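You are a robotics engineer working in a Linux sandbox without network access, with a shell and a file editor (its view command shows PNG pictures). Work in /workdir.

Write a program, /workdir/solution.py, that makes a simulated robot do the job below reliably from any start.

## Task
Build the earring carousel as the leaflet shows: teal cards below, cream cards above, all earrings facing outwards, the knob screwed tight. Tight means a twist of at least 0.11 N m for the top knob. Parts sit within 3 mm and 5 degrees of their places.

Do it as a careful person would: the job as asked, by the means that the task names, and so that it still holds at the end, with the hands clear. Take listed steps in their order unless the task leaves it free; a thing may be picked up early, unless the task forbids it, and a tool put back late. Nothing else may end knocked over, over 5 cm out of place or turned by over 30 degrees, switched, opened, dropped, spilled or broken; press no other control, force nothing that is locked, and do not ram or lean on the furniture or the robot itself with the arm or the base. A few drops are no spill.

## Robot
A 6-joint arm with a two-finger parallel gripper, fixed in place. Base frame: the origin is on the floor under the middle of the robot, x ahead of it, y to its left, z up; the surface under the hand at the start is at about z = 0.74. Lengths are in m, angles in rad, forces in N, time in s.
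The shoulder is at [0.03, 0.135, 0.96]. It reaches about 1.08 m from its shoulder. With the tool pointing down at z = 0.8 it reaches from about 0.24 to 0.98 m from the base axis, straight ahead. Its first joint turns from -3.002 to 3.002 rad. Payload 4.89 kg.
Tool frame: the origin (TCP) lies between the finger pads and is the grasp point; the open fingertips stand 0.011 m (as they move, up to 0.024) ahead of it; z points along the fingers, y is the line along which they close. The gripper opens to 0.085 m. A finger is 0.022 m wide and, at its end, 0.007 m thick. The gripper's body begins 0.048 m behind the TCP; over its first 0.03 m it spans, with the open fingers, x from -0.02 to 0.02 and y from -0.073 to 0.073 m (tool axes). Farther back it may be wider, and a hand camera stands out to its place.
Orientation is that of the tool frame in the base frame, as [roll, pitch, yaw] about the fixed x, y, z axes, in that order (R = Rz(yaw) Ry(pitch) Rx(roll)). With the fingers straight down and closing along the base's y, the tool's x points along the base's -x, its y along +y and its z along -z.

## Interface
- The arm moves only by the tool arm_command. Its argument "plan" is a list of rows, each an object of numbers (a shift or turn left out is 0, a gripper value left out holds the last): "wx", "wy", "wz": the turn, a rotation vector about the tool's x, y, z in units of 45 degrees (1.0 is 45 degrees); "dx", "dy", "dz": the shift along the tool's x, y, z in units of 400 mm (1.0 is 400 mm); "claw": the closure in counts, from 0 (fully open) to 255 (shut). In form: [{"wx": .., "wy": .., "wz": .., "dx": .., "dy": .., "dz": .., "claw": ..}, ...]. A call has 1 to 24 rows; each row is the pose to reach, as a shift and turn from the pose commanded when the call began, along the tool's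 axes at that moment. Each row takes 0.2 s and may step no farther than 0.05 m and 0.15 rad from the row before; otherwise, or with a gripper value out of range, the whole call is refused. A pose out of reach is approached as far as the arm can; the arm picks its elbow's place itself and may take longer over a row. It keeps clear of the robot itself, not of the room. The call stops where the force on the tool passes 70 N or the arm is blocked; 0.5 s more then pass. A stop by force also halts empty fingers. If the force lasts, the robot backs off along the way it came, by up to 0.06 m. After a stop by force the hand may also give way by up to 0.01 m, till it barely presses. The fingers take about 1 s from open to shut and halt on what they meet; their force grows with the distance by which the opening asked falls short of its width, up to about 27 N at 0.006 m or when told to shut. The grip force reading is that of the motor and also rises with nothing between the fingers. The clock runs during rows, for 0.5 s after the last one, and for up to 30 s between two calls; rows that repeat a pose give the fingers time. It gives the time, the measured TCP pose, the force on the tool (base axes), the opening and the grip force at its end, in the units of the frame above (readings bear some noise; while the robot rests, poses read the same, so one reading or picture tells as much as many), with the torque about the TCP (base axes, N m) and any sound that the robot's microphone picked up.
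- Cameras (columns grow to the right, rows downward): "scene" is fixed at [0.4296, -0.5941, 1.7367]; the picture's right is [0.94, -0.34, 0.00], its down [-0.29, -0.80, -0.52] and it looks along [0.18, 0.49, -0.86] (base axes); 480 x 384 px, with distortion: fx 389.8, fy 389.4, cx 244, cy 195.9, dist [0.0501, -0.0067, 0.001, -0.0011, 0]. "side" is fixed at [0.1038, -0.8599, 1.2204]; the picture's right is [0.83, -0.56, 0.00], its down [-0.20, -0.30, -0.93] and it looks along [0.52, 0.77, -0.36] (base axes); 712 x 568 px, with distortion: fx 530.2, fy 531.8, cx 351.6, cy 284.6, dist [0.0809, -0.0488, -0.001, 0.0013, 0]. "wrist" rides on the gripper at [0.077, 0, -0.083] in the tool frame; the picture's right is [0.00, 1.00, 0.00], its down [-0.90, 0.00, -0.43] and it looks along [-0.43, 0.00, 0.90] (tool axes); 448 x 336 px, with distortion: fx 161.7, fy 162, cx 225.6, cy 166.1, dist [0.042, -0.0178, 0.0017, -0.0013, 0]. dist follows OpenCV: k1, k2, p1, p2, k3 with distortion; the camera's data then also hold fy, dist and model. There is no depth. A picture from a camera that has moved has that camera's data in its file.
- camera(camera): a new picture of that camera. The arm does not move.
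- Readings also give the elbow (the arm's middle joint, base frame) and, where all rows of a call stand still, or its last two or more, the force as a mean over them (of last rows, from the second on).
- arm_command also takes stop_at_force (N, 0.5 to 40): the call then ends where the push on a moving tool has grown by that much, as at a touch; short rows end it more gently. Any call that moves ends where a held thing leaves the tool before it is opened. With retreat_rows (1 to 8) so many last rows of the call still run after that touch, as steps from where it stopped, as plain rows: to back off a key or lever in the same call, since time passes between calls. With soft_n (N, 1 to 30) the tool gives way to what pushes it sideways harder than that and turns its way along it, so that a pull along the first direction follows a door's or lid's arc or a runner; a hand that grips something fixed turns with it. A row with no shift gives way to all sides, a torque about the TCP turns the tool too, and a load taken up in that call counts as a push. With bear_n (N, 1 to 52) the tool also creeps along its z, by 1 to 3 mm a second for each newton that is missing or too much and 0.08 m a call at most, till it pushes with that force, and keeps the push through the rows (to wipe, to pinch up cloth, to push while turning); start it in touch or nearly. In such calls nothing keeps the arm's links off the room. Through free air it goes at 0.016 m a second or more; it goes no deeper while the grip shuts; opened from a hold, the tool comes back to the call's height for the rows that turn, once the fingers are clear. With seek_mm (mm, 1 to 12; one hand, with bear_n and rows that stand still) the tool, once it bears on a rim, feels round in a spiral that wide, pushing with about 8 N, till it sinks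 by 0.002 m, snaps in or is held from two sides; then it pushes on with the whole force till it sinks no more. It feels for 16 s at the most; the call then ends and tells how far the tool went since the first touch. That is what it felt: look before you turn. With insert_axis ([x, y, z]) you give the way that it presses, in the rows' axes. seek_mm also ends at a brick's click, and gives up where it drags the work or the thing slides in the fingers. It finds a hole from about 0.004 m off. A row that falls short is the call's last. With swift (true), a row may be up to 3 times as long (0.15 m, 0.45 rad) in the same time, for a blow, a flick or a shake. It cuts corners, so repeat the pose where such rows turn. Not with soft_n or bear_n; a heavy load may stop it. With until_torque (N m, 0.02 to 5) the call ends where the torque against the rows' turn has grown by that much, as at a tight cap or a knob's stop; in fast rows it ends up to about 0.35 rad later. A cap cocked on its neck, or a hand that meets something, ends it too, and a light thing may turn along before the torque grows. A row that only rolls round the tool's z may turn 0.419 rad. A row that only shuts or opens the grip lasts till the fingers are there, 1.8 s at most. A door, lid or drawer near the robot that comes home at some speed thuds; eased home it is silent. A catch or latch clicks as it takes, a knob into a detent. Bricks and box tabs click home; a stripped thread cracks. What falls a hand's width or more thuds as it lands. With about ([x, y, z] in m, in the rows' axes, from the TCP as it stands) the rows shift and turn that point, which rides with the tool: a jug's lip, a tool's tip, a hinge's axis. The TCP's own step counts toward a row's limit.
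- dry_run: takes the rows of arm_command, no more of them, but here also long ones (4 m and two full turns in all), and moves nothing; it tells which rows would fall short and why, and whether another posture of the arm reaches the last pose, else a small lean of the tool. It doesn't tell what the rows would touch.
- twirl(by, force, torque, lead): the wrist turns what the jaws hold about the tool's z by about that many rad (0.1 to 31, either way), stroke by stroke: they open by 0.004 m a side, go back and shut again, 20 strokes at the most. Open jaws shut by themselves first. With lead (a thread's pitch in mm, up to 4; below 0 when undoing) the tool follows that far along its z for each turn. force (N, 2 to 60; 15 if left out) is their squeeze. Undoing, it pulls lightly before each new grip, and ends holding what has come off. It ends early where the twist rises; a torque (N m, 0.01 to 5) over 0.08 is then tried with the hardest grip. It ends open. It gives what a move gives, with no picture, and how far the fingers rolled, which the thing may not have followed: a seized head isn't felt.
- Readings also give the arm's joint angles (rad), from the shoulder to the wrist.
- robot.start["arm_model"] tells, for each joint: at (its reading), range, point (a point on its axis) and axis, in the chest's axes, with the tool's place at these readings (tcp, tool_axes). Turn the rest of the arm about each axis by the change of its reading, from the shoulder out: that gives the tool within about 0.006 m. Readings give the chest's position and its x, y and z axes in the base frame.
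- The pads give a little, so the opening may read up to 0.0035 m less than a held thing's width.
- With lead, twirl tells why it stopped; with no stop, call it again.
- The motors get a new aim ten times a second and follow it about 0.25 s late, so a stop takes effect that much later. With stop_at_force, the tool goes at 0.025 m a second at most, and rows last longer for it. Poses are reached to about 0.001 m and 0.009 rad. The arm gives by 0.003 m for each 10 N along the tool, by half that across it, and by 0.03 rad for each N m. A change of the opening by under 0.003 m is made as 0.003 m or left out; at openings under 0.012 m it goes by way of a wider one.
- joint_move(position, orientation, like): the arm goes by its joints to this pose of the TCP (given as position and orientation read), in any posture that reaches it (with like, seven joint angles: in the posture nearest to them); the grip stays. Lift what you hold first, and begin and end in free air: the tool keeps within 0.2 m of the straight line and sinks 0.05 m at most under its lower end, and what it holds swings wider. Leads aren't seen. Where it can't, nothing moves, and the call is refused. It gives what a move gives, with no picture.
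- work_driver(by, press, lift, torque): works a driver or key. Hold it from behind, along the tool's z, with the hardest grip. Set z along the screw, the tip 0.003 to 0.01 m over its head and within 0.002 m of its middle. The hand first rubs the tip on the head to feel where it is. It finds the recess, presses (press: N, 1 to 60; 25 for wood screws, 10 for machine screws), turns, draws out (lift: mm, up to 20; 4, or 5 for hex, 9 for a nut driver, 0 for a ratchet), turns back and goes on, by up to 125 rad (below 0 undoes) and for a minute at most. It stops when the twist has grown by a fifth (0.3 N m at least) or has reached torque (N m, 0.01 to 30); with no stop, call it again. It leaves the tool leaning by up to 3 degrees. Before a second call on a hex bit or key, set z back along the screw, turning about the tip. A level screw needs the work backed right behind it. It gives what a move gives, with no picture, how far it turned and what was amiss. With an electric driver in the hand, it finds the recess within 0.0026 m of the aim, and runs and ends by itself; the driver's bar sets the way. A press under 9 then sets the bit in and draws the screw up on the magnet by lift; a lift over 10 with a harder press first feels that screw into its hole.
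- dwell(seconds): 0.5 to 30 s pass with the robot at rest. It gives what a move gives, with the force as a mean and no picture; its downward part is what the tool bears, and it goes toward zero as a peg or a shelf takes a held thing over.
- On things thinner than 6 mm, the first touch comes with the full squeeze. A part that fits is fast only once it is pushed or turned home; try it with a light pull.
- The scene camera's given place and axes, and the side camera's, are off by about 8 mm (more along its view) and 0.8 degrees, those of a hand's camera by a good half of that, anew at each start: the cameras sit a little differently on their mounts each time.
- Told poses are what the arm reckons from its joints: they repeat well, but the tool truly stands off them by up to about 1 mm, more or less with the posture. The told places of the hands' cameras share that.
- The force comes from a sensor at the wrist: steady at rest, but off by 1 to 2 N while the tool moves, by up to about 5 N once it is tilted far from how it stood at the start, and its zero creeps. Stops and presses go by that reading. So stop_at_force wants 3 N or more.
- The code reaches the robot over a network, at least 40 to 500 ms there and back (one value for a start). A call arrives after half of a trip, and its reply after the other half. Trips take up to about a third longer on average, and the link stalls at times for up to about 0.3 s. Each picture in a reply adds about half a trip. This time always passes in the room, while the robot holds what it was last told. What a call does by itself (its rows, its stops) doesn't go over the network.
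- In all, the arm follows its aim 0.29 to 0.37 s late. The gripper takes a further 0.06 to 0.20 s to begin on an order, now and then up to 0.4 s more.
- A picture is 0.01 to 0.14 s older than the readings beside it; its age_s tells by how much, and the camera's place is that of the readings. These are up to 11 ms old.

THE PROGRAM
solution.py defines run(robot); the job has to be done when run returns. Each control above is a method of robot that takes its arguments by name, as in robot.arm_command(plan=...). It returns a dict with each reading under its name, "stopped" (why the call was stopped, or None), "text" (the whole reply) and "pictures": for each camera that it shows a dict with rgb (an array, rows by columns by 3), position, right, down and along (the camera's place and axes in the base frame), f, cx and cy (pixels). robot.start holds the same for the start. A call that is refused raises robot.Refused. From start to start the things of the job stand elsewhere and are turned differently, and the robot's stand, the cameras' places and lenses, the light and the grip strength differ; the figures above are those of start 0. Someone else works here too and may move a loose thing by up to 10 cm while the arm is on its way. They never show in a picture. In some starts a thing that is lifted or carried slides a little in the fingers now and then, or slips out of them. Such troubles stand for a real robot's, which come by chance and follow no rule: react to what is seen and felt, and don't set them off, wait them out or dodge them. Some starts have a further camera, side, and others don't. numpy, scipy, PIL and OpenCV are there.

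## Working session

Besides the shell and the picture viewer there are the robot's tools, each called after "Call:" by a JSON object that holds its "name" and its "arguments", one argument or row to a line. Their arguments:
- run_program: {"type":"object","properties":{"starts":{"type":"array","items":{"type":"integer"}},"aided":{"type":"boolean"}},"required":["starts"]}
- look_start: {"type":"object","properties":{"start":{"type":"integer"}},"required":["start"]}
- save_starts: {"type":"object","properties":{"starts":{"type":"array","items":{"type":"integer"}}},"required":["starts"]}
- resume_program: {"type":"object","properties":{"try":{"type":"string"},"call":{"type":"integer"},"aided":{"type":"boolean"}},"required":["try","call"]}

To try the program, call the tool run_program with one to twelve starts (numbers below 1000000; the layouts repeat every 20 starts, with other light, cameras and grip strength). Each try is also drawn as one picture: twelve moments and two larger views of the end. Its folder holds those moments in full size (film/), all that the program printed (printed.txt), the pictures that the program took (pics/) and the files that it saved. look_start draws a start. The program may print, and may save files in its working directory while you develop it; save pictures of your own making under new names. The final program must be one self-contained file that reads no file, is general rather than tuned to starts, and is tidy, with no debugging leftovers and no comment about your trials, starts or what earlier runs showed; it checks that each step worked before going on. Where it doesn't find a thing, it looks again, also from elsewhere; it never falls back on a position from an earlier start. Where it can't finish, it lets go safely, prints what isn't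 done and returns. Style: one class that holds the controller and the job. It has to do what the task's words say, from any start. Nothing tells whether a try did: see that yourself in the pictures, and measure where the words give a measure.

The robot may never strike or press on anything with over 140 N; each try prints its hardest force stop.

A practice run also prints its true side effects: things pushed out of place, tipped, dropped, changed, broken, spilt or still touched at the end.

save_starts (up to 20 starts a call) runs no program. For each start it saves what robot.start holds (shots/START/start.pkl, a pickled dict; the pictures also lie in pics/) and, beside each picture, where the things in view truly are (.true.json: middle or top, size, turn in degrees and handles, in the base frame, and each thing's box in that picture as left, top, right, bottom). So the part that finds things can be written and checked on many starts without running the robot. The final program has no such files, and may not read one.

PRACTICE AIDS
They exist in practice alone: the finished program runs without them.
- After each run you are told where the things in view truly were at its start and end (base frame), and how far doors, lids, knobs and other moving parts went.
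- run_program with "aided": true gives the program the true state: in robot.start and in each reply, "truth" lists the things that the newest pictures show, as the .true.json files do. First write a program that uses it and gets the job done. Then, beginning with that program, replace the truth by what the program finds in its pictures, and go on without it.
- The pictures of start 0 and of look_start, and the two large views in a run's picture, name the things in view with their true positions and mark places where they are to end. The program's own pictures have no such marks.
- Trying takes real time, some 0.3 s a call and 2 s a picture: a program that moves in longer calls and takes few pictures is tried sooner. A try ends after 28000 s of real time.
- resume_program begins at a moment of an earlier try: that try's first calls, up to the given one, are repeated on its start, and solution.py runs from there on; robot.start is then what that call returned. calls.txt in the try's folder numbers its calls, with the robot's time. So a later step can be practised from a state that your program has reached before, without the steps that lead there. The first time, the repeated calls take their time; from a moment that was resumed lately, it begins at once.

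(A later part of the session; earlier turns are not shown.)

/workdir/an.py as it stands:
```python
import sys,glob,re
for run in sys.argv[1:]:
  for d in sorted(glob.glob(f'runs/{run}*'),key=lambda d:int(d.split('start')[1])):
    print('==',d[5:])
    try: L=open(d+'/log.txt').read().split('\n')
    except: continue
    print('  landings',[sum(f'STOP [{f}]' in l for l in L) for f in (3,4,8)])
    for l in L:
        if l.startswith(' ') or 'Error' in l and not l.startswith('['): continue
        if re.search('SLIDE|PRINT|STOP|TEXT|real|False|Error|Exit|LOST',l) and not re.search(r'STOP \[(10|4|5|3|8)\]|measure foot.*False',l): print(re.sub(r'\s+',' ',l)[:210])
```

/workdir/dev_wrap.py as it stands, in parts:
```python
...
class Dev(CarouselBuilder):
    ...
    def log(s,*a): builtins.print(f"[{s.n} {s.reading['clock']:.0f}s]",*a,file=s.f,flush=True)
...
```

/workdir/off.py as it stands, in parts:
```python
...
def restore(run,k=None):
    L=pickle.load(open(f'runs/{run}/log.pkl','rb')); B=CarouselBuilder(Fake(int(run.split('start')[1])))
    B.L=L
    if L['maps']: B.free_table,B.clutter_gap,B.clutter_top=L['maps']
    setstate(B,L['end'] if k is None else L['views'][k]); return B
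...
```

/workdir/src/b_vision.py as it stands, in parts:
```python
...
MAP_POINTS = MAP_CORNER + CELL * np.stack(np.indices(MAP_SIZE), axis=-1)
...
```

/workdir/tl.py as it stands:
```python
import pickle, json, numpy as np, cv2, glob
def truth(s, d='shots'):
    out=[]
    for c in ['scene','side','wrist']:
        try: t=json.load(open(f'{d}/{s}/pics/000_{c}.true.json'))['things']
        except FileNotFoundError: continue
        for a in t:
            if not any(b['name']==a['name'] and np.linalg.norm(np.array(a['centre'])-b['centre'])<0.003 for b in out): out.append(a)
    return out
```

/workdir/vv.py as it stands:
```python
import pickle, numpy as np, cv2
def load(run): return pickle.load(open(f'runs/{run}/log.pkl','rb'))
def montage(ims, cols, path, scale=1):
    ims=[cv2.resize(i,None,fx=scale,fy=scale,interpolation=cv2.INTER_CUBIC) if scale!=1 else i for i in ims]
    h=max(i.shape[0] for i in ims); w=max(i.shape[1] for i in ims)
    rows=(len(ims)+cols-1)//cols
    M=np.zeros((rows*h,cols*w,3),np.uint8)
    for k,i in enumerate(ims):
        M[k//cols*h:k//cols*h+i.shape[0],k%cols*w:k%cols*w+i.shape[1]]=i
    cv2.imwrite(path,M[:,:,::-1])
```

Call:
{"name": "run_program", "arguments": {
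  "starts": [7,8,9,10,11,12,13,14],
  "aided": true
}}

```text
start 7: the program ran to its end; ended at 423 s after 130 calls; force stops 0; side effects: none; picture: runs/016_start7/film.png
truly, at the start (base frame, m): carousel foot middle [0.448, -0.451, 0.842], turned -22.0 degrees; bearing ring middle [0.634, -0.566, 0.745], turned -15.0 degrees; spacer tube middle [0.526, -0.125, 0.767], turned 50.0 degrees; large tier middle [0.599, -0.327, 0.76], turned 135.0 degrees; earring card middle [0.909, -0.282, 0.782], turned -137.0 degrees; earring card middle [0.759, -0.42, 0.782], turned -137.0 degrees; earring card middle [0.375, -0.733, 0.782], turned -136.0 degrees; earring card middle [0.326, -0.78, 0.782], turned -136.0 degrees; small tier middle [0.242, -0.567, 0.775], turned -41.0 degrees; earring card middle [0.859, -0.328, 0.782], turned -137.0 degrees; earring card middle [0.709, -0.466, 0.782], turned -137.0 degrees; earring card middle [0.424, -0.685, 0.782], turned -136.0 degrees; earring card middle [0.229, -0.875, 0.782], turned -136.0 degrees; top knob middle [0.234, -0.961, 0.749], turned -102.0 degrees; earring card middle [0.809, -0.374, 0.782], turned -137.0 degrees; card rack middle [0.81, -0.375, 0.751], turned -137.0 degrees
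truly, at the end (base frame, m): carousel foot middle [0.448, -0.451, 0.842], turned -22.0 degrees; bearing ring middle [0.634, -0.566, 0.745], turned -15.0 degrees; spacer tube middle [0.526, -0.125, 0.767], turned 50.0 degrees; large tier middle [0.599, -0.327, 0.76], turned 135.0 degrees; earring card middle [0.909, -0.282, 0.782], turned -137.0 degrees; earring card middle [0.759, -0.42, 0.782], turned -137.0 degrees; earring card middle [0.375, -0.733, 0.782], turned -136.0 degrees; earring card middle [0.326, -0.78, 0.782], turned -136.0 degrees; small tier middle [0.242, -0.567, 0.775], turned -41.0 degrees; earring card middle [0.859, -0.328, 0.782], turned -137.0 degrees; earring card middle [0.709, -0.466, 0.782], turned -137.0 degrees; earring card middle [0.424, -0.685, 0.782], turned -136.0 degrees; earring card middle [0.229, -0.875, 0.782], turned -136.0 degrees; top knob middle [0.234, -0.961, 0.749], turned -102.0 degrees; earring card middle [0.809, -0.374, 0.782], turned -137.0 degrees; card rack middle [0.81, -0.375, 0.751], turned -137.0 degrees
Setback at finding the parts: there is no clear view of the large tier.
Setback at finding the parts: there is no clear view of the large tier.
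Setback at finding the parts: there is no clear view of the teal card.
Setback at finding the parts: there is no clear view of the large tier.
Setback at finding the parts: there is no clear view of the large tier.
Not done: finding the parts, the ring, the large tier, teal card 1, teal card 2, teal card 3, teal card 4, the spacer, the small tier, the knob, cream card 1, cream card 2, cream card 3, cream card 4

start 8: the program ran to its end; ended at 712 s after 253 calls; force stops 0; side effects: none; picture: runs/016_start8/film.png
truly, at the start (base frame, m): carousel foot middle [0.64, -0.178, 0.842], turned 119.0 degrees; bearing ring middle [0.758, 0.367, 0.745], turned 171.0 degrees; spacer tube middle [0.776, 0.04, 0.767], turned -51.0 degrees; large tier middle [0.646, 0.202, 0.76], turned 46.0 degrees; earring card middle [0.891, 0.217, 0.782], turned -97.0 degrees; earring card middle [0.864, 0.015, 0.782], turned -97.0 degrees; earring card middle [0.873, -0.331, 0.782], turned -104.0 degrees; earring card middle [0.857, -0.397, 0.782], turned -104.0 degrees; small tier middle [0.686, -0.381, 0.775], turned 51.0 degrees; earring card middle [0.882, 0.15, 0.782], turned -97.0 degrees; earring card middle [0.856, -0.053, 0.782], turned -97.0 degrees; earring card middle [0.889, -0.265, 0.782], turned -104.0 degrees; earring card middle [0.824, -0.529, 0.782], turned -104.0 degrees; top knob middle [0.793, -0.146, 0.749], turned -80.0 degrees
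truly, at the end (base frame, m): carousel foot middle [0.64, -0.178, 0.842], turned 119.0 degrees; bearing ring middle [0.64, -0.178, 0.761], turned 160.0 degrees; spacer tube middle [0.64, -0.178, 0.834], turned -46.0 degrees; large tier middle [0.639, -0.178, 0.786], turned 46.0 degrees; earring card middle [0.681, -0.134, 0.806], turned 136.0 degrees; earring card middle [0.683, -0.22, 0.806], turned 46.0 degrees; earring card middle [0.595, -0.137, 0.806], turned -134.0 degrees; earring card middle [0.598, -0.222, 0.806], turned -44.0 degrees; small tier middle [0.639, -0.179, 0.896], turned 46.0 degrees; earring card middle [0.882, 0.15, 0.782], turned -97.0 degrees; earring card middle [0.856, -0.053, 0.782], turned -97.0 degrees; earring card middle [0.891, -0.265, 0.782], turned -104.0 degrees; earring card middle [0.61, -0.21, 0.901], turned -44.0 degrees; top knob middle [0.64, -0.178, 0.941], turned -78.0 degrees; earring card middle [0.842, -0.463, 0.782], turned -104.0 degrees; card rack middle [0.859, -0.398, 0.751], turned -104.0 degrees
Setback at the large tier: the arm stopped in row 6: the held thing left the tool; the commanded pose is now the measured one.
card not measured
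Setback at cream card 2: the arm stopped in row 5: the held thing left the tool; the commanded pose is now the measured one.
, another exception occurred:

Traceback (most recent call last):
  File "solution.py", line 1364, in run
    try: B.build()
         ~~~~~~~^^
  File "solution.py", line 1279, in build
    self.recover()
    ~~~~~~~~~~~~^^
  File "solution.py", line 1257, in recover
    raise SystemExit
SystemExit

start 9: the program ran to its end; ended at 463 s after 190 calls; force stops 0; side effects: none; picture: runs/016_start9/film.png
truly, at the start (base frame, m): carousel foot middle [0.607, -0.035, 0.842], turned -56.0 degrees; bearing ring middle [0.887, 0.292, 0.745], turned -19.0 degrees; spacer tube middle [0.562, 0.434, 0.767], turned -1.0 degrees; large tier middle [0.646, 0.164, 0.76], turned -97.0 degrees; earring card middle [0.893, 0.216, 0.782], turned -86.0 degrees; earring card middle [0.908, 0.013, 0.782], turned -86.0 degrees; earring card middle [0.766, -0.274, 0.782], turned -93.0 degrees; earring card middle [0.762, -0.342, 0.782], turned -93.0 degrees; small tier middle [0.613, -0.237, 0.775], turned -68.0 degrees; earring card middle [0.898, 0.149, 0.782], turned -86.0 degrees; earring card middle [0.913, -0.055, 0.782], turned -86.0 degrees; earring card middle [0.769, -0.206, 0.782], turned -93.0 degrees; earring card middle [0.756, -0.478, 0.782], turned -93.0 degrees; top knob middle [0.86, -0.406, 0.749], turned 13.0 degrees
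truly, at the end (base frame, m): carousel foot middle [0.606, -0.035, 0.842], turned -56.0 degrees; bearing ring middle [0.606, -0.035, 0.761], turned -24.0 degrees; spacer tube middle [0.562, 0.434, 0.767], turned -1.0 degrees; large tier middle [0.646, 0.164, 0.76], turned -97.0 degrees; earring card middle [0.893, 0.216, 0.782], turned -86.0 degrees; earring card middle [0.908, 0.013, 0.782], turned -86.0 degrees; earring card middle [0.766, -0.274, 0.782], turned -93.0 degrees; earring card middle [0.762, -0.342, 0.782], turned -93.0 degrees; small tier middle [0.613, -0.237, 0.775], turned -68.0 degrees; earring card middle [0.898, 0.149, 0.782], turned -86.0 degrees; earring card middle [0.913, -0.055, 0.782], turned -86.0 degrees; earring card middle [0.769, -0.206, 0.782], turned -93.0 degrees; earring card middle [0.756, -0.478, 0.782], turned -93.0 degrees; top knob middle [0.86, -0.406, 0.749], turned 13.0 degrees
Setback at the ring: the arm stopped in row 13: the held thing left the tool; the commanded pose is now the measured one.
Setback at the ring: the ring is nowhere to be seen.
Setback at the ring: the ring is nowhere to be seen.
Setback at the ring: the ring is not where it was.
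Setback at the ring: the ring is nowhere to be seen.
Not done: the ring, the large tier, teal card 1, teal card 2, teal card 3, teal card 4, the spacer, the small tier, the knob, cream card 1, cream card 2, cream card 3, cream card 4

start 10: the program ran to its end; ended at 798 s after 300 calls; force stops 0; side effects: none; picture: runs/016_start10/film.png
truly, at the start (base frame, m): carousel foot middle [0.607, 0.173, 0.842], turned -102.0 degrees; bearing ring middle [0.756, 0.241, 0.745], turned 83.0 degrees; spacer tube middle [0.913, 0.557, 0.767], turned -125.0 degrees; large tier middle [0.487, 0.422, 0.76], turned -96.0 degrees; earring card middle [0.736, 0.631, 0.782], turned -90.0 degrees; earring card middle [0.736, 0.427, 0.782], turned -90.0 degrees; earring card middle [0.773, 0.076, 0.782], turned -84.0 degrees; earring card middle [0.78, 0.009, 0.782], turned -84.0 degrees; small tier middle [0.64, -0.018, 0.775], turned -117.0 degrees; earring card middle [0.736, 0.563, 0.782], turned -90.0 degrees; earring card middle [0.737, 0.359, 0.782], turned -90.0 degrees; earring card middle [0.766, 0.144, 0.782], turned -84.0 degrees; earring card middle [0.793, -0.127, 0.782], turned -84.0 degrees; top knob middle [0.52, -0.115, 0.749], turned -161.0 degrees; card rack middle [0.782, 0.009, 0.751], turned -84.0 degrees; earring card middle [0.786, -0.059, 0.782], turned -84.0 degrees
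truly, at the end (base frame, m): carousel foot middle [0.607, 0.173, 0.842], turned -102.0 degrees; bearing ring middle [0.607, 0.173, 0.761], turned 82.0 degrees; spacer tube middle [0.607, 0.173, 0.834], turned -108.0 degrees; large tier middle [0.607, 0.173, 0.786], turned -109.0 degrees; earring card middle [0.549, 0.193, 0.806], turned -109.0 degrees; earring card middle [0.627, 0.23, 0.806], turned 161.0 degrees; earring card middle [0.587, 0.116, 0.806], turned -19.0 degrees; earring card middle [0.664, 0.152, 0.806], turned 71.0 degrees; small tier middle [0.607, 0.173, 0.896], turned -108.0 degrees; earring card middle [0.566, 0.186, 0.901], turned -108.0 degrees; earring card middle [0.593, 0.133, 0.901], turned -18.0 degrees; earring card middle [0.621, 0.212, 0.901], turned 162.0 degrees; earring card middle [0.647, 0.16, 0.901], turned 72.0 degrees; top knob middle [0.607, 0.173, 0.941], turned -154.0 degrees; card rack middle [0.782, 0.009, 0.751], turned -84.0 degrees; earring card middle [0.787, -0.059, 0.782], turned -84.0 degrees
The cream card could not be seen in its place.
The cream card could not be seen in its place.
The cream card could not be seen in its place.
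The cream card could not be seen in its place.
The carousel is built.

start 11: the program ran to its end; ended at 733 s after 259 calls; force stops 0; side effects: none; picture: runs/016_start11/film.png
truly, at the start (base frame, m): carousel foot middle [0.532, -0.056, 0.842], turned 172.0 degrees; bearing ring middle [0.886, 0.09, 0.745], turned 169.0 degrees; spacer tube middle [0.885, 0.333, 0.767], turned 95.0 degrees; large tier middle [0.509, 0.149, 0.76], turned 127.0 degrees; earring card middle [0.717, 0.298, 0.782], turned -93.0 degrees; earring card middle [0.708, 0.094, 0.782], turned -93.0 degrees; earring card middle [0.692, -0.143, 0.782], turned -81.0 degrees; earring card middle [0.703, -0.211, 0.782], turned -81.0 degrees; small tier middle [0.493, -0.291, 0.775], turned 84.0 degrees; earring card middle [0.714, 0.23, 0.782], turned -93.0 degrees; earring card middle [0.705, 0.026, 0.782], turned -93.0 degrees; earring card middle [0.681, -0.076, 0.782], turned -81.0 degrees; earring card middle [0.725, -0.345, 0.782], turned -81.0 degrees; top knob middle [0.58, -0.431, 0.749], turned -57.0 degrees; earring card middle [0.711, 0.162, 0.782], turned -93.0 degrees; card rack middle [0.713, 0.162, 0.751], turned -93.0 degrees
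truly, at the end (base frame, m): carousel foot middle [0.532, -0.056, 0.842], turned 172.0 degrees; bearing ring middle [0.532, -0.056, 0.761], turned 99.0 degrees; spacer tube middle [0.532, -0.057, 0.834], turned 90.0 degrees; large tier middle [0.532, -0.056, 0.786], turned 112.0 degrees; earring card middle [0.588, -0.033, 0.806], turned 112.0 degrees; earring card middle [0.509, 0.0, 0.806], turned -158.0 degrees; earring card middle [0.554, -0.113, 0.806], turned 22.0 degrees; earring card middle [0.476, -0.08, 0.806], turned -68.0 degrees; small tier middle [0.533, -0.056, 0.896], turned 113.0 degrees; earring card middle [0.714, 0.228, 0.782], turned -93.0 degrees; earring card middle [0.705, 0.026, 0.782], turned -93.0 degrees; earring card middle [0.681, -0.076, 0.782], turned -81.0 degrees; earring card middle [0.493, -0.072, 0.901], turned -67.0 degrees; top knob middle [0.532, -0.056, 0.941], turned -50.0 degrees; earring card middle [0.711, 0.162, 0.782], turned -93.0 degrees; card rack middle [0.713, 0.162, 0.751], turned -93.0 degrees
card not measured
Setback at cream card 2: the arm stopped in row 6: the held thing left the tool; the commanded pose is now the measured one.
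, another exception occurred:

Traceback (most recent call last):
  File "solution.py", line 1364, in run
    try: B.build()
         ~~~~~~~^^
  File "solution.py", line 1279, in build
    self.recover()
    ~~~~~~~~~~~~^^
  File "solution.py", line 1257, in recover
    raise SystemExit
SystemExit

start 12: the program ran to its end; ended at 743 s after 269 calls; force stops 0; side effects: none; picture: runs/016_start12/film.png
truly, at the start (base frame, m): carousel foot middle [0.655, -0.044, 0.842], turned -105.0 degrees; bearing ring middle [0.573, 0.361, 0.745], turned -157.0 degrees; spacer tube middle [0.648, 0.474, 0.767], turned 87.0 degrees; large tier middle [0.596, 0.183, 0.76], turned -155.0 degrees; earring card middle [0.846, 0.406, 0.782], turned -88.0 degrees; earring card middle [0.854, 0.202, 0.782], turned -88.0 degrees; earring card middle [0.798, -0.146, 0.782], turned -94.0 degrees; earring card middle [0.793, -0.214, 0.782], turned -94.0 degrees; small tier middle [0.424, -0.232, 0.775], turned 86.0 degrees; earring card middle [0.849, 0.338, 0.782], turned -88.0 degrees; earring card middle [0.857, 0.134, 0.782], turned -88.0 degrees; earring card middle [0.802, -0.078, 0.782], turned -94.0 degrees; earring card middle [0.784, -0.349, 0.782], turned -94.0 degrees; top knob middle [0.648, -0.363, 0.749], turned -147.0 degrees
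truly, at the end (base frame, m): carousel foot middle [0.655, -0.044, 0.842], turned -105.0 degrees; bearing ring middle [0.656, -0.044, 0.761], turned -158.0 degrees; spacer tube middle [0.655, -0.044, 0.834], turned 59.0 degrees; large tier middle [0.655, -0.044, 0.786], turned -159.0 degrees; earring card middle [0.712, -0.024, 0.806], turned 111.0 degrees; earring card middle [0.598, -0.065, 0.806], turned -69.0 degrees; earring card middle [0.676, -0.101, 0.806], turned 21.0 degrees; earring card middle [0.634, 0.013, 0.806], turned -159.0 degrees; small tier middle [0.655, -0.044, 0.896], turned 110.0 degrees; earring card middle [0.642, -0.007, 0.901], turned -160.0 degrees; earring card middle [0.615, -0.059, 0.901], turned -70.0 degrees; earring card middle [0.694, -0.029, 0.901], turned 110.0 degrees; earring card middle [0.67, -0.084, 0.901], turned 20.0 degrees; top knob middle [0.655, -0.044, 0.941], turned -142.0 degrees; leaflet middle [0.966, -0.147, 0.873], turned -88.0 degrees; card rack middle [0.795, -0.214, 0.751], turned -94.0 degrees
The carousel is built.

start 13: the program ran to its end; ended at 797 s after 286 calls; force stops 0; side effects: none; picture: runs/016_start13/film.png
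truly, at the start (base frame, m): carousel foot middle [0.636, -0.115, 0.842], turned 17.0 degrees; bearing ring middle [0.883, 0.186, 0.745], turned -119.0 degrees; spacer tube middle [0.907, -0.067, 0.767], turned -18.0 degrees; large tier middle [0.611, 0.109, 0.76], turned -112.0 degrees; earring card middle [0.78, 0.196, 0.782], turned -83.0 degrees; earring card middle [0.805, -0.007, 0.782], turned -83.0 degrees; earring card middle [0.839, -0.29, 0.782], turned -92.0 degrees; earring card middle [0.836, -0.358, 0.782], turned -92.0 degrees; small tier middle [0.669, -0.335, 0.775], turned 168.0 degrees; earring card middle [0.788, 0.128, 0.782], turned -83.0 degrees; earring card middle [0.814, -0.074, 0.782], turned -83.0 degrees; earring card middle [0.842, -0.222, 0.782], turned -92.0 degrees; earring card middle [0.83, -0.494, 0.782], turned -92.0 degrees; top knob middle [0.629, -0.454, 0.749], turned 80.0 degrees; earring card middle [0.797, 0.061, 0.782], turned -83.0 degrees; card rack middle [0.799, 0.061, 0.751], turned -83.0 degrees
truly, at the end (base frame, m): carousel foot middle [0.636, -0.115, 0.842], turned 17.0 degrees; bearing ring middle [0.637, -0.115, 0.761], turned -133.0 degrees; spacer tube middle [0.637, -0.114, 0.834], turned -24.0 degrees; large tier middle [0.637, -0.114, 0.786], turned -134.0 degrees; earring card middle [0.679, -0.071, 0.806], turned 136.0 degrees; earring card middle [0.593, -0.072, 0.806], turned -134.0 degrees; earring card middle [0.68, -0.156, 0.806], turned 46.0 degrees; earring card middle [0.595, -0.158, 0.806], turned -44.0 degrees; small tier middle [0.636, -0.114, 0.896], turned 136.0 degrees; earring card middle [0.664, -0.085, 0.901], turned 136.0 degrees; earring card middle [0.666, -0.145, 0.901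], turned 46.0 degrees; earring card middle [0.606, -0.084, 0.901], turned -134.0 degrees; earring card middle [0.608, -0.144, 0.901], turned -44.0 degrees; top knob middle [0.636, -0.115, 0.941], turned 86.0 degrees; earring card middle [0.797, 0.061, 0.782], turned -83.0 degrees; card rack middle [0.798, 0.061, 0.751], turned -83.0 degrees
The cream card could not be seen in its place.
The carousel is built.

start 14: the program ran to its end; ended at 849 s after 282 calls; force stops 0; side effects: none; picture: runs/016_start14/film.png
truly, at the start (base frame, m): carousel foot middle [0.649, -0.251, 0.842], turned 170.0 degrees; bearing ring middle [0.57, 0.277, 0.745], turned 94.0 degrees; spacer tube middle [0.759, 0.253, 0.767], turned 179.0 degrees; large tier middle [0.556, -0.02, 0.76], turned 169.0 degrees; earring card middle [0.856, 0.143, 0.782], turned -99.0 degrees; earring card middle [0.826, -0.059, 0.782], turned -99.0 degrees; earring card middle [0.802, -0.364, 0.782], turned -90.0 degrees; earring card middle [0.801, -0.432, 0.782], turned -90.0 degrees; small tier middle [0.577, -0.514, 0.775], turned 179.0 degrees; earring card middle [0.846, 0.075, 0.782], turned -99.0 degrees; earring card middle [0.816, -0.126, 0.782], turned -99.0 degrees; earring card middle [0.802, -0.296, 0.782], turned -90.0 degrees; earring card middle [0.801, -0.568, 0.782], turned -90.0 degrees; top knob middle [0.79, -0.643, 0.749], turned -22.0 degrees; earring card middle [0.836, 0.008, 0.782], turned -99.0 degrees; card rack middle [0.838, 0.008, 0.751], turned -99.0 degrees
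truly, at the end (base frame, m): carousel foot middle [0.649, -0.252, 0.842], turned 170.0 degrees; bearing ring middle [0.65, -0.251, 0.761], turned 97.0 degrees; spacer tube middle [0.65, -0.251, 0.834], turned 180.0 degrees; large tier middle [0.649, -0.251, 0.786], turned 178.0 degrees; earring card middle [0.651, -0.191, 0.806], turned 178.0 degrees; earring card middle [0.708, -0.253, 0.806], turned 88.0 degrees; earring card middle [0.647, -0.312, 0.806], turned -2.0 degrees; earring card middle [0.588, -0.249, 0.806], turned -92.0 degrees; small tier middle [0.649, -0.252, 0.896], turned 179.0 degrees; earring card middle [0.648, -0.294, 0.901], turned -1.0 degrees; earring card middle [0.692, -0.252, 0.901], turned 89.0 degrees; earring card middle [0.651, -0.21, 0.901], turned 179.0 degrees; earring card middle [0.607, -0.251, 0.901], turned -91.0 degrees; top knob middle [0.649, -0.252, 0.941], turned -16.0 degrees; card rack middle [0.803, -0.432, 0.751], turned -90.0 degrees; earring card middle [0.801, -0.5, 0.782], turned -90.0 degrees
The carousel is built.
```

```bash
cd /workdir; python3 an.py 016 | grep -v "TEXT None\|Not done\|real " | sed 's/; the commanded.*//; s/the force on the tool changed by a//' | cut -c1-170
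```

```text
== 016_start7
  landings [0, 0, 0]
[25 80s] PRINT Setback at finding the parts: there is no clear view of the large tier.
[51 164s] PRINT Setback at finding the parts: there is no clear view of the large tier.
[78 251s] PRINT Setback at finding the parts: there is no clear view of the teal card.
[103 339s] PRINT Setback at finding the parts: there is no clear view of the large tier.
[129 421s] PRINT Setback at finding the parts: there is no clear view of the large tier.
== 016_start8
  landings [4, 1, 0]
[56 155s] STOP [] row 6: the held thing left the tool; the [0.6382, 0.2057, 0.9423] [1.8, -3.0, -2.2] 0.0 
[57 155s] SLIDE large tier world [ 3.4 -0.2 -163.8] tilt 0.0 -> 0.0 at [0.649, 0.202, 0.76] after 4.9 w 0.0
[57 158s] PRINT Setback at the large tier: the arm stopped in row 6: the held thing left the tool
[59 162s] LOST ['large tier'] v 21
[87 222s] SLIDE teal card world [ 0.3 0.3 -6.1] tilt 0.0 -> 1.0 at [0.6, -0.221, 0.843] after 7.2 w 0.0022
[115 274s] SLIDE teal card world [-0.1 -1. -2.7] tilt 1.0 -> 1.0 at [0.597, -0.138, 0.938] after 7.7 w 0.0022
[222 610s] TEXT the twist at the wrist rose to the torque asked for 3.176 [('carou', [0.64, -0.178, 0.842], 119.0, 0), ('large', [0.639, -0.178, 0.786], 46.0, 0), ('small
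[223 644s] TEXT the twist at the wrist rose to the torque asked for 0.017 [('carou', [0.64, -0.178, 0.842], 119.0, 0), ('large', [0.639, -0.178, 0.786], 46.0, 0), ('small
[245 698s] measure cream card v [66] False 26/44 move [ 0.1 0.2 -0.3 -0.1 1.1 -0. ] err [ 1.5 -0.1 -0.1] yaw -0.1 tilt 0
[245 698s] PRINT card not measured
[250 708s] STOP [] row 5: the held thing left the tool; the [0.8899, -0.2707, 0.8606] [0.2, -0.3, -1.5] 0.0 
[251 708s] SLIDE cream card world [ 0.8 -0.6 -32.4] tilt 0.0 -> 0.0 at [0.891, -0.265, 0.782] after 1.4 w 0.0
[251 710s] PRINT Setback at cream card 2: the arm stopped in row 5: the held thing left the tool
[253 712s] LOST ['cream card'] v 68
SystemExit
== 016_start9
  landings [0, 0, 0]
[41 128s] SLIDE ring world [ -0.8 0.9 -53.3] tilt 0.0 -> 0.0 at [0.606, -0.035, 0.761] after 24.8 w 0.01
[41 134s] PRINT Setback at the ring: the arm stopped in row 13: the held thing left the tool
[43 138s] LOST ['ring'] v 17
[45 142s] LOST ['ring'] v 18
[47 146s] LOST ['ring'] v 19
[49 150s] LOST ['ring'] v 20
[51 154s] LOST ['ring'] v 21
[53 158s] LOST ['ring'] v 22
[55 163s] LOST ['ring'] v 23
[57 167s] LOST ['ring'] v 24
[59 171s] LOST ['ring'] v 25
[61 177s] LOST ['ring'] v 26
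[63 182s] LOST ['ring'] v 27
[65 185s] LOST ['ring'] v 28
[67 189s] LOST ['ring'] v 29
[69 194s] LOST ['ring'] v 30
[71 198s] LOST ['ring'] v 31
[73 202s] LOST ['ring'] v 32
[75 206s] LOST ['ring'] v 33
[77 210s] LOST ['ring'] v 34
[79 214s] LOST ['ring'] v 35
[81 219s] LOST ['ring'] v 36
[81 219s] PRINT Setback at the ring: the ring is nowhere to be seen.
[84 227s] LOST ['ring'] v 37
[86 232s] LOST ['ring'] v 38
[88 238s] LOST ['ring'] v 39
[90 242s] LOST ['ring'] v 40
[92 246s] LOST ['ring'] v 41
[94 250s] LOST ['ring'] v 42
[96 255s] LOST ['ring'] v 43
[98 259s] LOST ['ring'] v 44
[100 263s] LOST ['ring'] v 45
[102 268s] LOST ['ring'] v 46
[104 272s] LOST ['ring'] v 47
[106 275s] LOST ['ring'] v 48
[108 279s] LOST ['ring'] v 49
[110 284s] LOST ['ring'] v 50
[112 288s] LOST ['ring'] v 51
[114 292s] LOST ['ring'] v 52
[116 296s] LOST ['ring'] v 53
[118 300s] LOST ['ring'] v 54
[120 304s] LOST ['ring'] v 55
[122 309s] LOST ['ring'] v 56
[122 309s] PRINT Setback at the ring: the ring is nowhere to be seen.
[125 316s] LOST ['ring'] v 57
[127 321s] LOST ['ring'] v 58
[129 327s] LOST ['ring'] v 59
[131 331s] LOST ['ring'] v 60
[133 335s] LOST ['ring'] v 61
[135 339s] LOST ['ring'] v 62
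[137 343s] LOST ['ring'] v 63
[139 347s] LOST ['ring'] v 64
[141 353s] LOST ['ring'] v 65
[143 357s] LOST ['ring'] v 66
[145 361s] LOST ['ring'] v 67
[148 372s] measure ring v [68] False 7/77 move [ 0.3 -0.3 0. 0. 0. -0.8] err [412.4 359. -16. ] yaw 0.0 tilt 0
[148 372s] PRINT Setback at the ring: the ring is not where it was.
[151 379s] LOST ['ring'] v 69
[153 383s] LOST ['ring'] v 70
[155 388s] LOST ['ring'] v 71
[157 392s] LOST ['ring'] v 72
[159 396s] LOST ['ring'] v 73
[161 400s] LOST ['ring'] v 74
[163 404s] LOST ['ring'] v 75
[165 408s] LOST ['ring'] v 76
[167 412s] LOST ['ring'] v 77
[169 417s] LOST ['ring'] v 78
[171 422s] LOST ['ring'] v 79
[173 425s] LOST ['ring'] v 80
[175 430s] LOST ['ring'] v 81
[177 434s] LOST ['ring'] v 82
[179 438s] LOST ['ring'] v 83
[181 442s] LOST ['ring'] v 84
[183 446s] LOST ['ring'] v 85
[185 451s] LOST ['ring'] v 86
[187 455s] LOST ['ring'] v 87
[189 460s] LOST ['ring'] v 88
[189 460s] PRINT Setback at the ring: the ring is nowhere to be seen.
== 016_start10
  landings [4, 1, 0]
[188 540s] TEXT the twist at the wrist rose to the torque asked for 3.543 [('carou', [0.607, 0.173, 0.842], -102.0, 0), ('large', [0.607, 0.173, 0.786], -109.0, 0), ('sma
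[189 575s] TEXT the twist at the wrist rose to the torque asked for 0.017 [('carou', [0.607, 0.173, 0.842], -102.0, 0), ('large', [0.607, 0.173, 0.786], -109.0, 0), ('sma
[214 635s] PRINT The cream card could not be seen in its place.
[246 693s] PRINT The cream card could not be seen in its place.
[268 737s] PRINT The cream card could not be seen in its place.
[300 798s] PRINT The cream card could not be seen in its place.
[300 798s] PRINT The carousel is built.
== 016_start11
  landings [4, 4, 0]
[216 611s] TEXT the twist at the wrist rose to the torque asked for 1.798 [('carou', [0.532, -0.056, 0.842], 172.0, 0), ('large', [0.532, -0.056, 0.786], 112.0, 0), ('sma
[217 637s] TEXT the twist at the wrist rose to the torque asked for 0.0 [('carou', [0.532, -0.056, 0.842], 172.0, 0), ('large', [0.532, -0.056, 0.786], 112.0, 0), ('small
[222 658s] measure cream card v [60] False 26/45 move [ 0.1 -0.1 -0.2 0. 1.1 0. ] err [2.3 0.6 0.4] yaw 0.2 tilt 1
[222 658s] PRINT card not measured
[232 678s] SLIDE cream card world [ 0. -0.4 -4.6] tilt 0.0 -> 1.0 at [0.494, -0.073, 0.915] after 11.9 w 0.0019
[255 722s] STOP [] row 6: the held thing left the tool; the [0.7146, 0.2358, 0.8683] [1.6, -0.3, 0.1] 0.0 
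[256 722s] SLIDE cream card world [ 0.1 -1.3 -39.6] tilt 1.0 -> 2.0 at [0.714, 0.228, 0.782] after 1.7 w 0.0
[256 723s] PRINT Setback at cream card 2: the arm stopped in row 6: the held thing left the tool
[259 733s] LOST ['cream card'] v 68
SystemExit
== 016_start12
  landings [0, 1, 0]
[191 554s] TEXT the twist at the wrist rose to the torque asked for 2.199 [('carou', [0.655, -0.044, 0.842], -105.0, 0), ('large', [0.655, -0.044, 0.786], -159.0, 0), ('s
[192 580s] TEXT the twist at the wrist rose to the torque asked for 0.0 [('carou', [0.655, -0.044, 0.842], -105.0, 0), ('large', [0.655, -0.044, 0.786], -159.0, 0), ('sma
[269 743s] PRINT The carousel is built.
== 016_start13
  landings [2, 1, 0]
[190 556s] TEXT the twist at the wrist rose to the torque asked for 4.869 [('carou', [0.636, -0.115, 0.842], 17.0, 0), ('large', [0.637, -0.114, 0.786], -134.0, 0), ('sma
[191 593s] TEXT the twist at the wrist rose to the torque asked for 0.0 [('carou', [0.636, -0.115, 0.842], 17.0, 0), ('large', [0.637, -0.114, 0.786], -134.0, 0), ('small
[234 693s] PRINT The cream card could not be seen in its place.
[286 796s] PRINT The carousel is built.
== 016_start14
  landings [0, 1, 0]
[90 246s] SLIDE teal card world [2. 0.2 0.9] tilt 1.0 -> 0.0 at [0.647, -0.311, 0.85] after 8.0 w 0.002
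[126 333s] SLIDE teal card world [0.6 2.4 0.1] tilt 1.0 -> 0.0 at [0.707, -0.254, 0.849] after 11.7 w 0.002
[205 636s] TEXT the twist at the wrist rose to the torque asked for 2.217 [('carou', [0.649, -0.252, 0.842], 170.0, 0), ('large', [0.649, -0.251, 0.786], 178.0, 0), ('sma
[206 662s] TEXT the twist at the wrist rose to the torque asked for 0.0 [('carou', [0.649, -0.252, 0.842], 170.0, 0), ('large', [0.649, -0.251, 0.786], 178.0, 0), ('small
[237 741s] SLIDE cream card world [-0.5 1.9 -0.3] tilt 2.0 -> 0.0 at [0.651, -0.21, 1.032] after 8.2 w 0.002
[274 829s] SLIDE cream card world [1.1 2.9 0.3] tilt 1.0 -> 0.0 at [0.691, -0.251, 0.944] after 11.9 w 0.002
[282 848s] PRINT The carousel is built.
```

```bash
cd /workdir && python3 - <<'EOF'
exec(open('off.py').read())
import json
for run in sorted(glob.glob('runs/01[36]_start*')):
    B=restore(run[5:])
    if not B.L['maps']: continue
    (cx,cy),(w,h),a=cv2.minAreaRect(MAP_POINTS[B.free_table].astype(np.float32))
    P=cv2.boxPoints(((cx,cy),(w,h),a)); P=P[np.argsort(P[:,0])][:2]
    print(run[9:],P.round(2).tolist(),round(w,2),round(h,2),end=' | ')
L=pickle.load(open('runs/016_start12/log.pkl','rb'))
print([t for t in L['views'][-1]['truth'] if 'earring' in t['name']][:1])
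ims=[]
for s in 0,5,7,10:
    S=pickle.load(open(f'shots/{s}/start.pkl','rb'))['pictures']
    ims.append(cv2.resize(S['scene']['rgb'],(480,384)))
    if 'side' in S: ims.append(cv2.resize(S['side']['rgb'],(480,384)))
montage(ims[:6],3,'v/a.png')
EOF
```

```text
start1 [[0.2199999988079071, -0.8500000238418579], [0.2199999988079071, 0.44999998807907104]] 1.3 0.9 | start2 [[0.3199999928474426, -0.800000011920929], [0.3199999928474426, 0.5]] 1.3 0.9 | start3 [[0.2199999988079071, -0.699999988079071], [0.2199999988079071, 0.6000000238418579]] 1.3 0.9 | start4 [[0.27000001072883606, -0.800000011920929], [0.27000001072883606, 0.5]] 1.3 0.9 | start5 [[0.3700000047683716, 0.6000000238418579], [0.3700000047683716, -0.699999988079071]] 0.89 1.3 | start6 [[0.2199999988079071, -0.8500000238418579], [0.2199999988079071, 0.44999998807907104]] 1.3 0.9 | start10 [[0.2199999988079071, 0.8399999737739563], [0.2199999988079071, -0.44999998807907104]] 0.9 1.3 | start11 [[0.2199999988079071, -0.699999988079071], [0.2199999988079071, 0.6000000238418579]] 1.3 0.89 | start12 [[0.27000001072883606, -0.6499999761581421], [0.27000001072883606, 0.6499999761581421]] 1.3 0.9 | start13 [[0.3199999928474426, 0.5], [0.3199999928474426, -0.800000011920929]] 0.89 1.3 | start14 [[0.27000001072883606, 0.4399999976158142], [0.27000001072883606, -0.8500000238418579]] 0.89 1.3 | start8 [[0.3199999928474426, 0.5], [0.3199999928474426, -0.800000011920929]] 0.9 1.3 | start9 [[0.27000001072883606, -0.699999988079071], [0.27000001072883606, 0.6000000238418579]] 1.3 0.9 | [{'name': 'earring card', 'centre': [0.712, -0.024, 0.806], 'size': [0.052, 0.004, 0.068], 'yaw': 111.0, 'tilt': 3, 'foot_top_z': [0.772, 0.84]}]
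```

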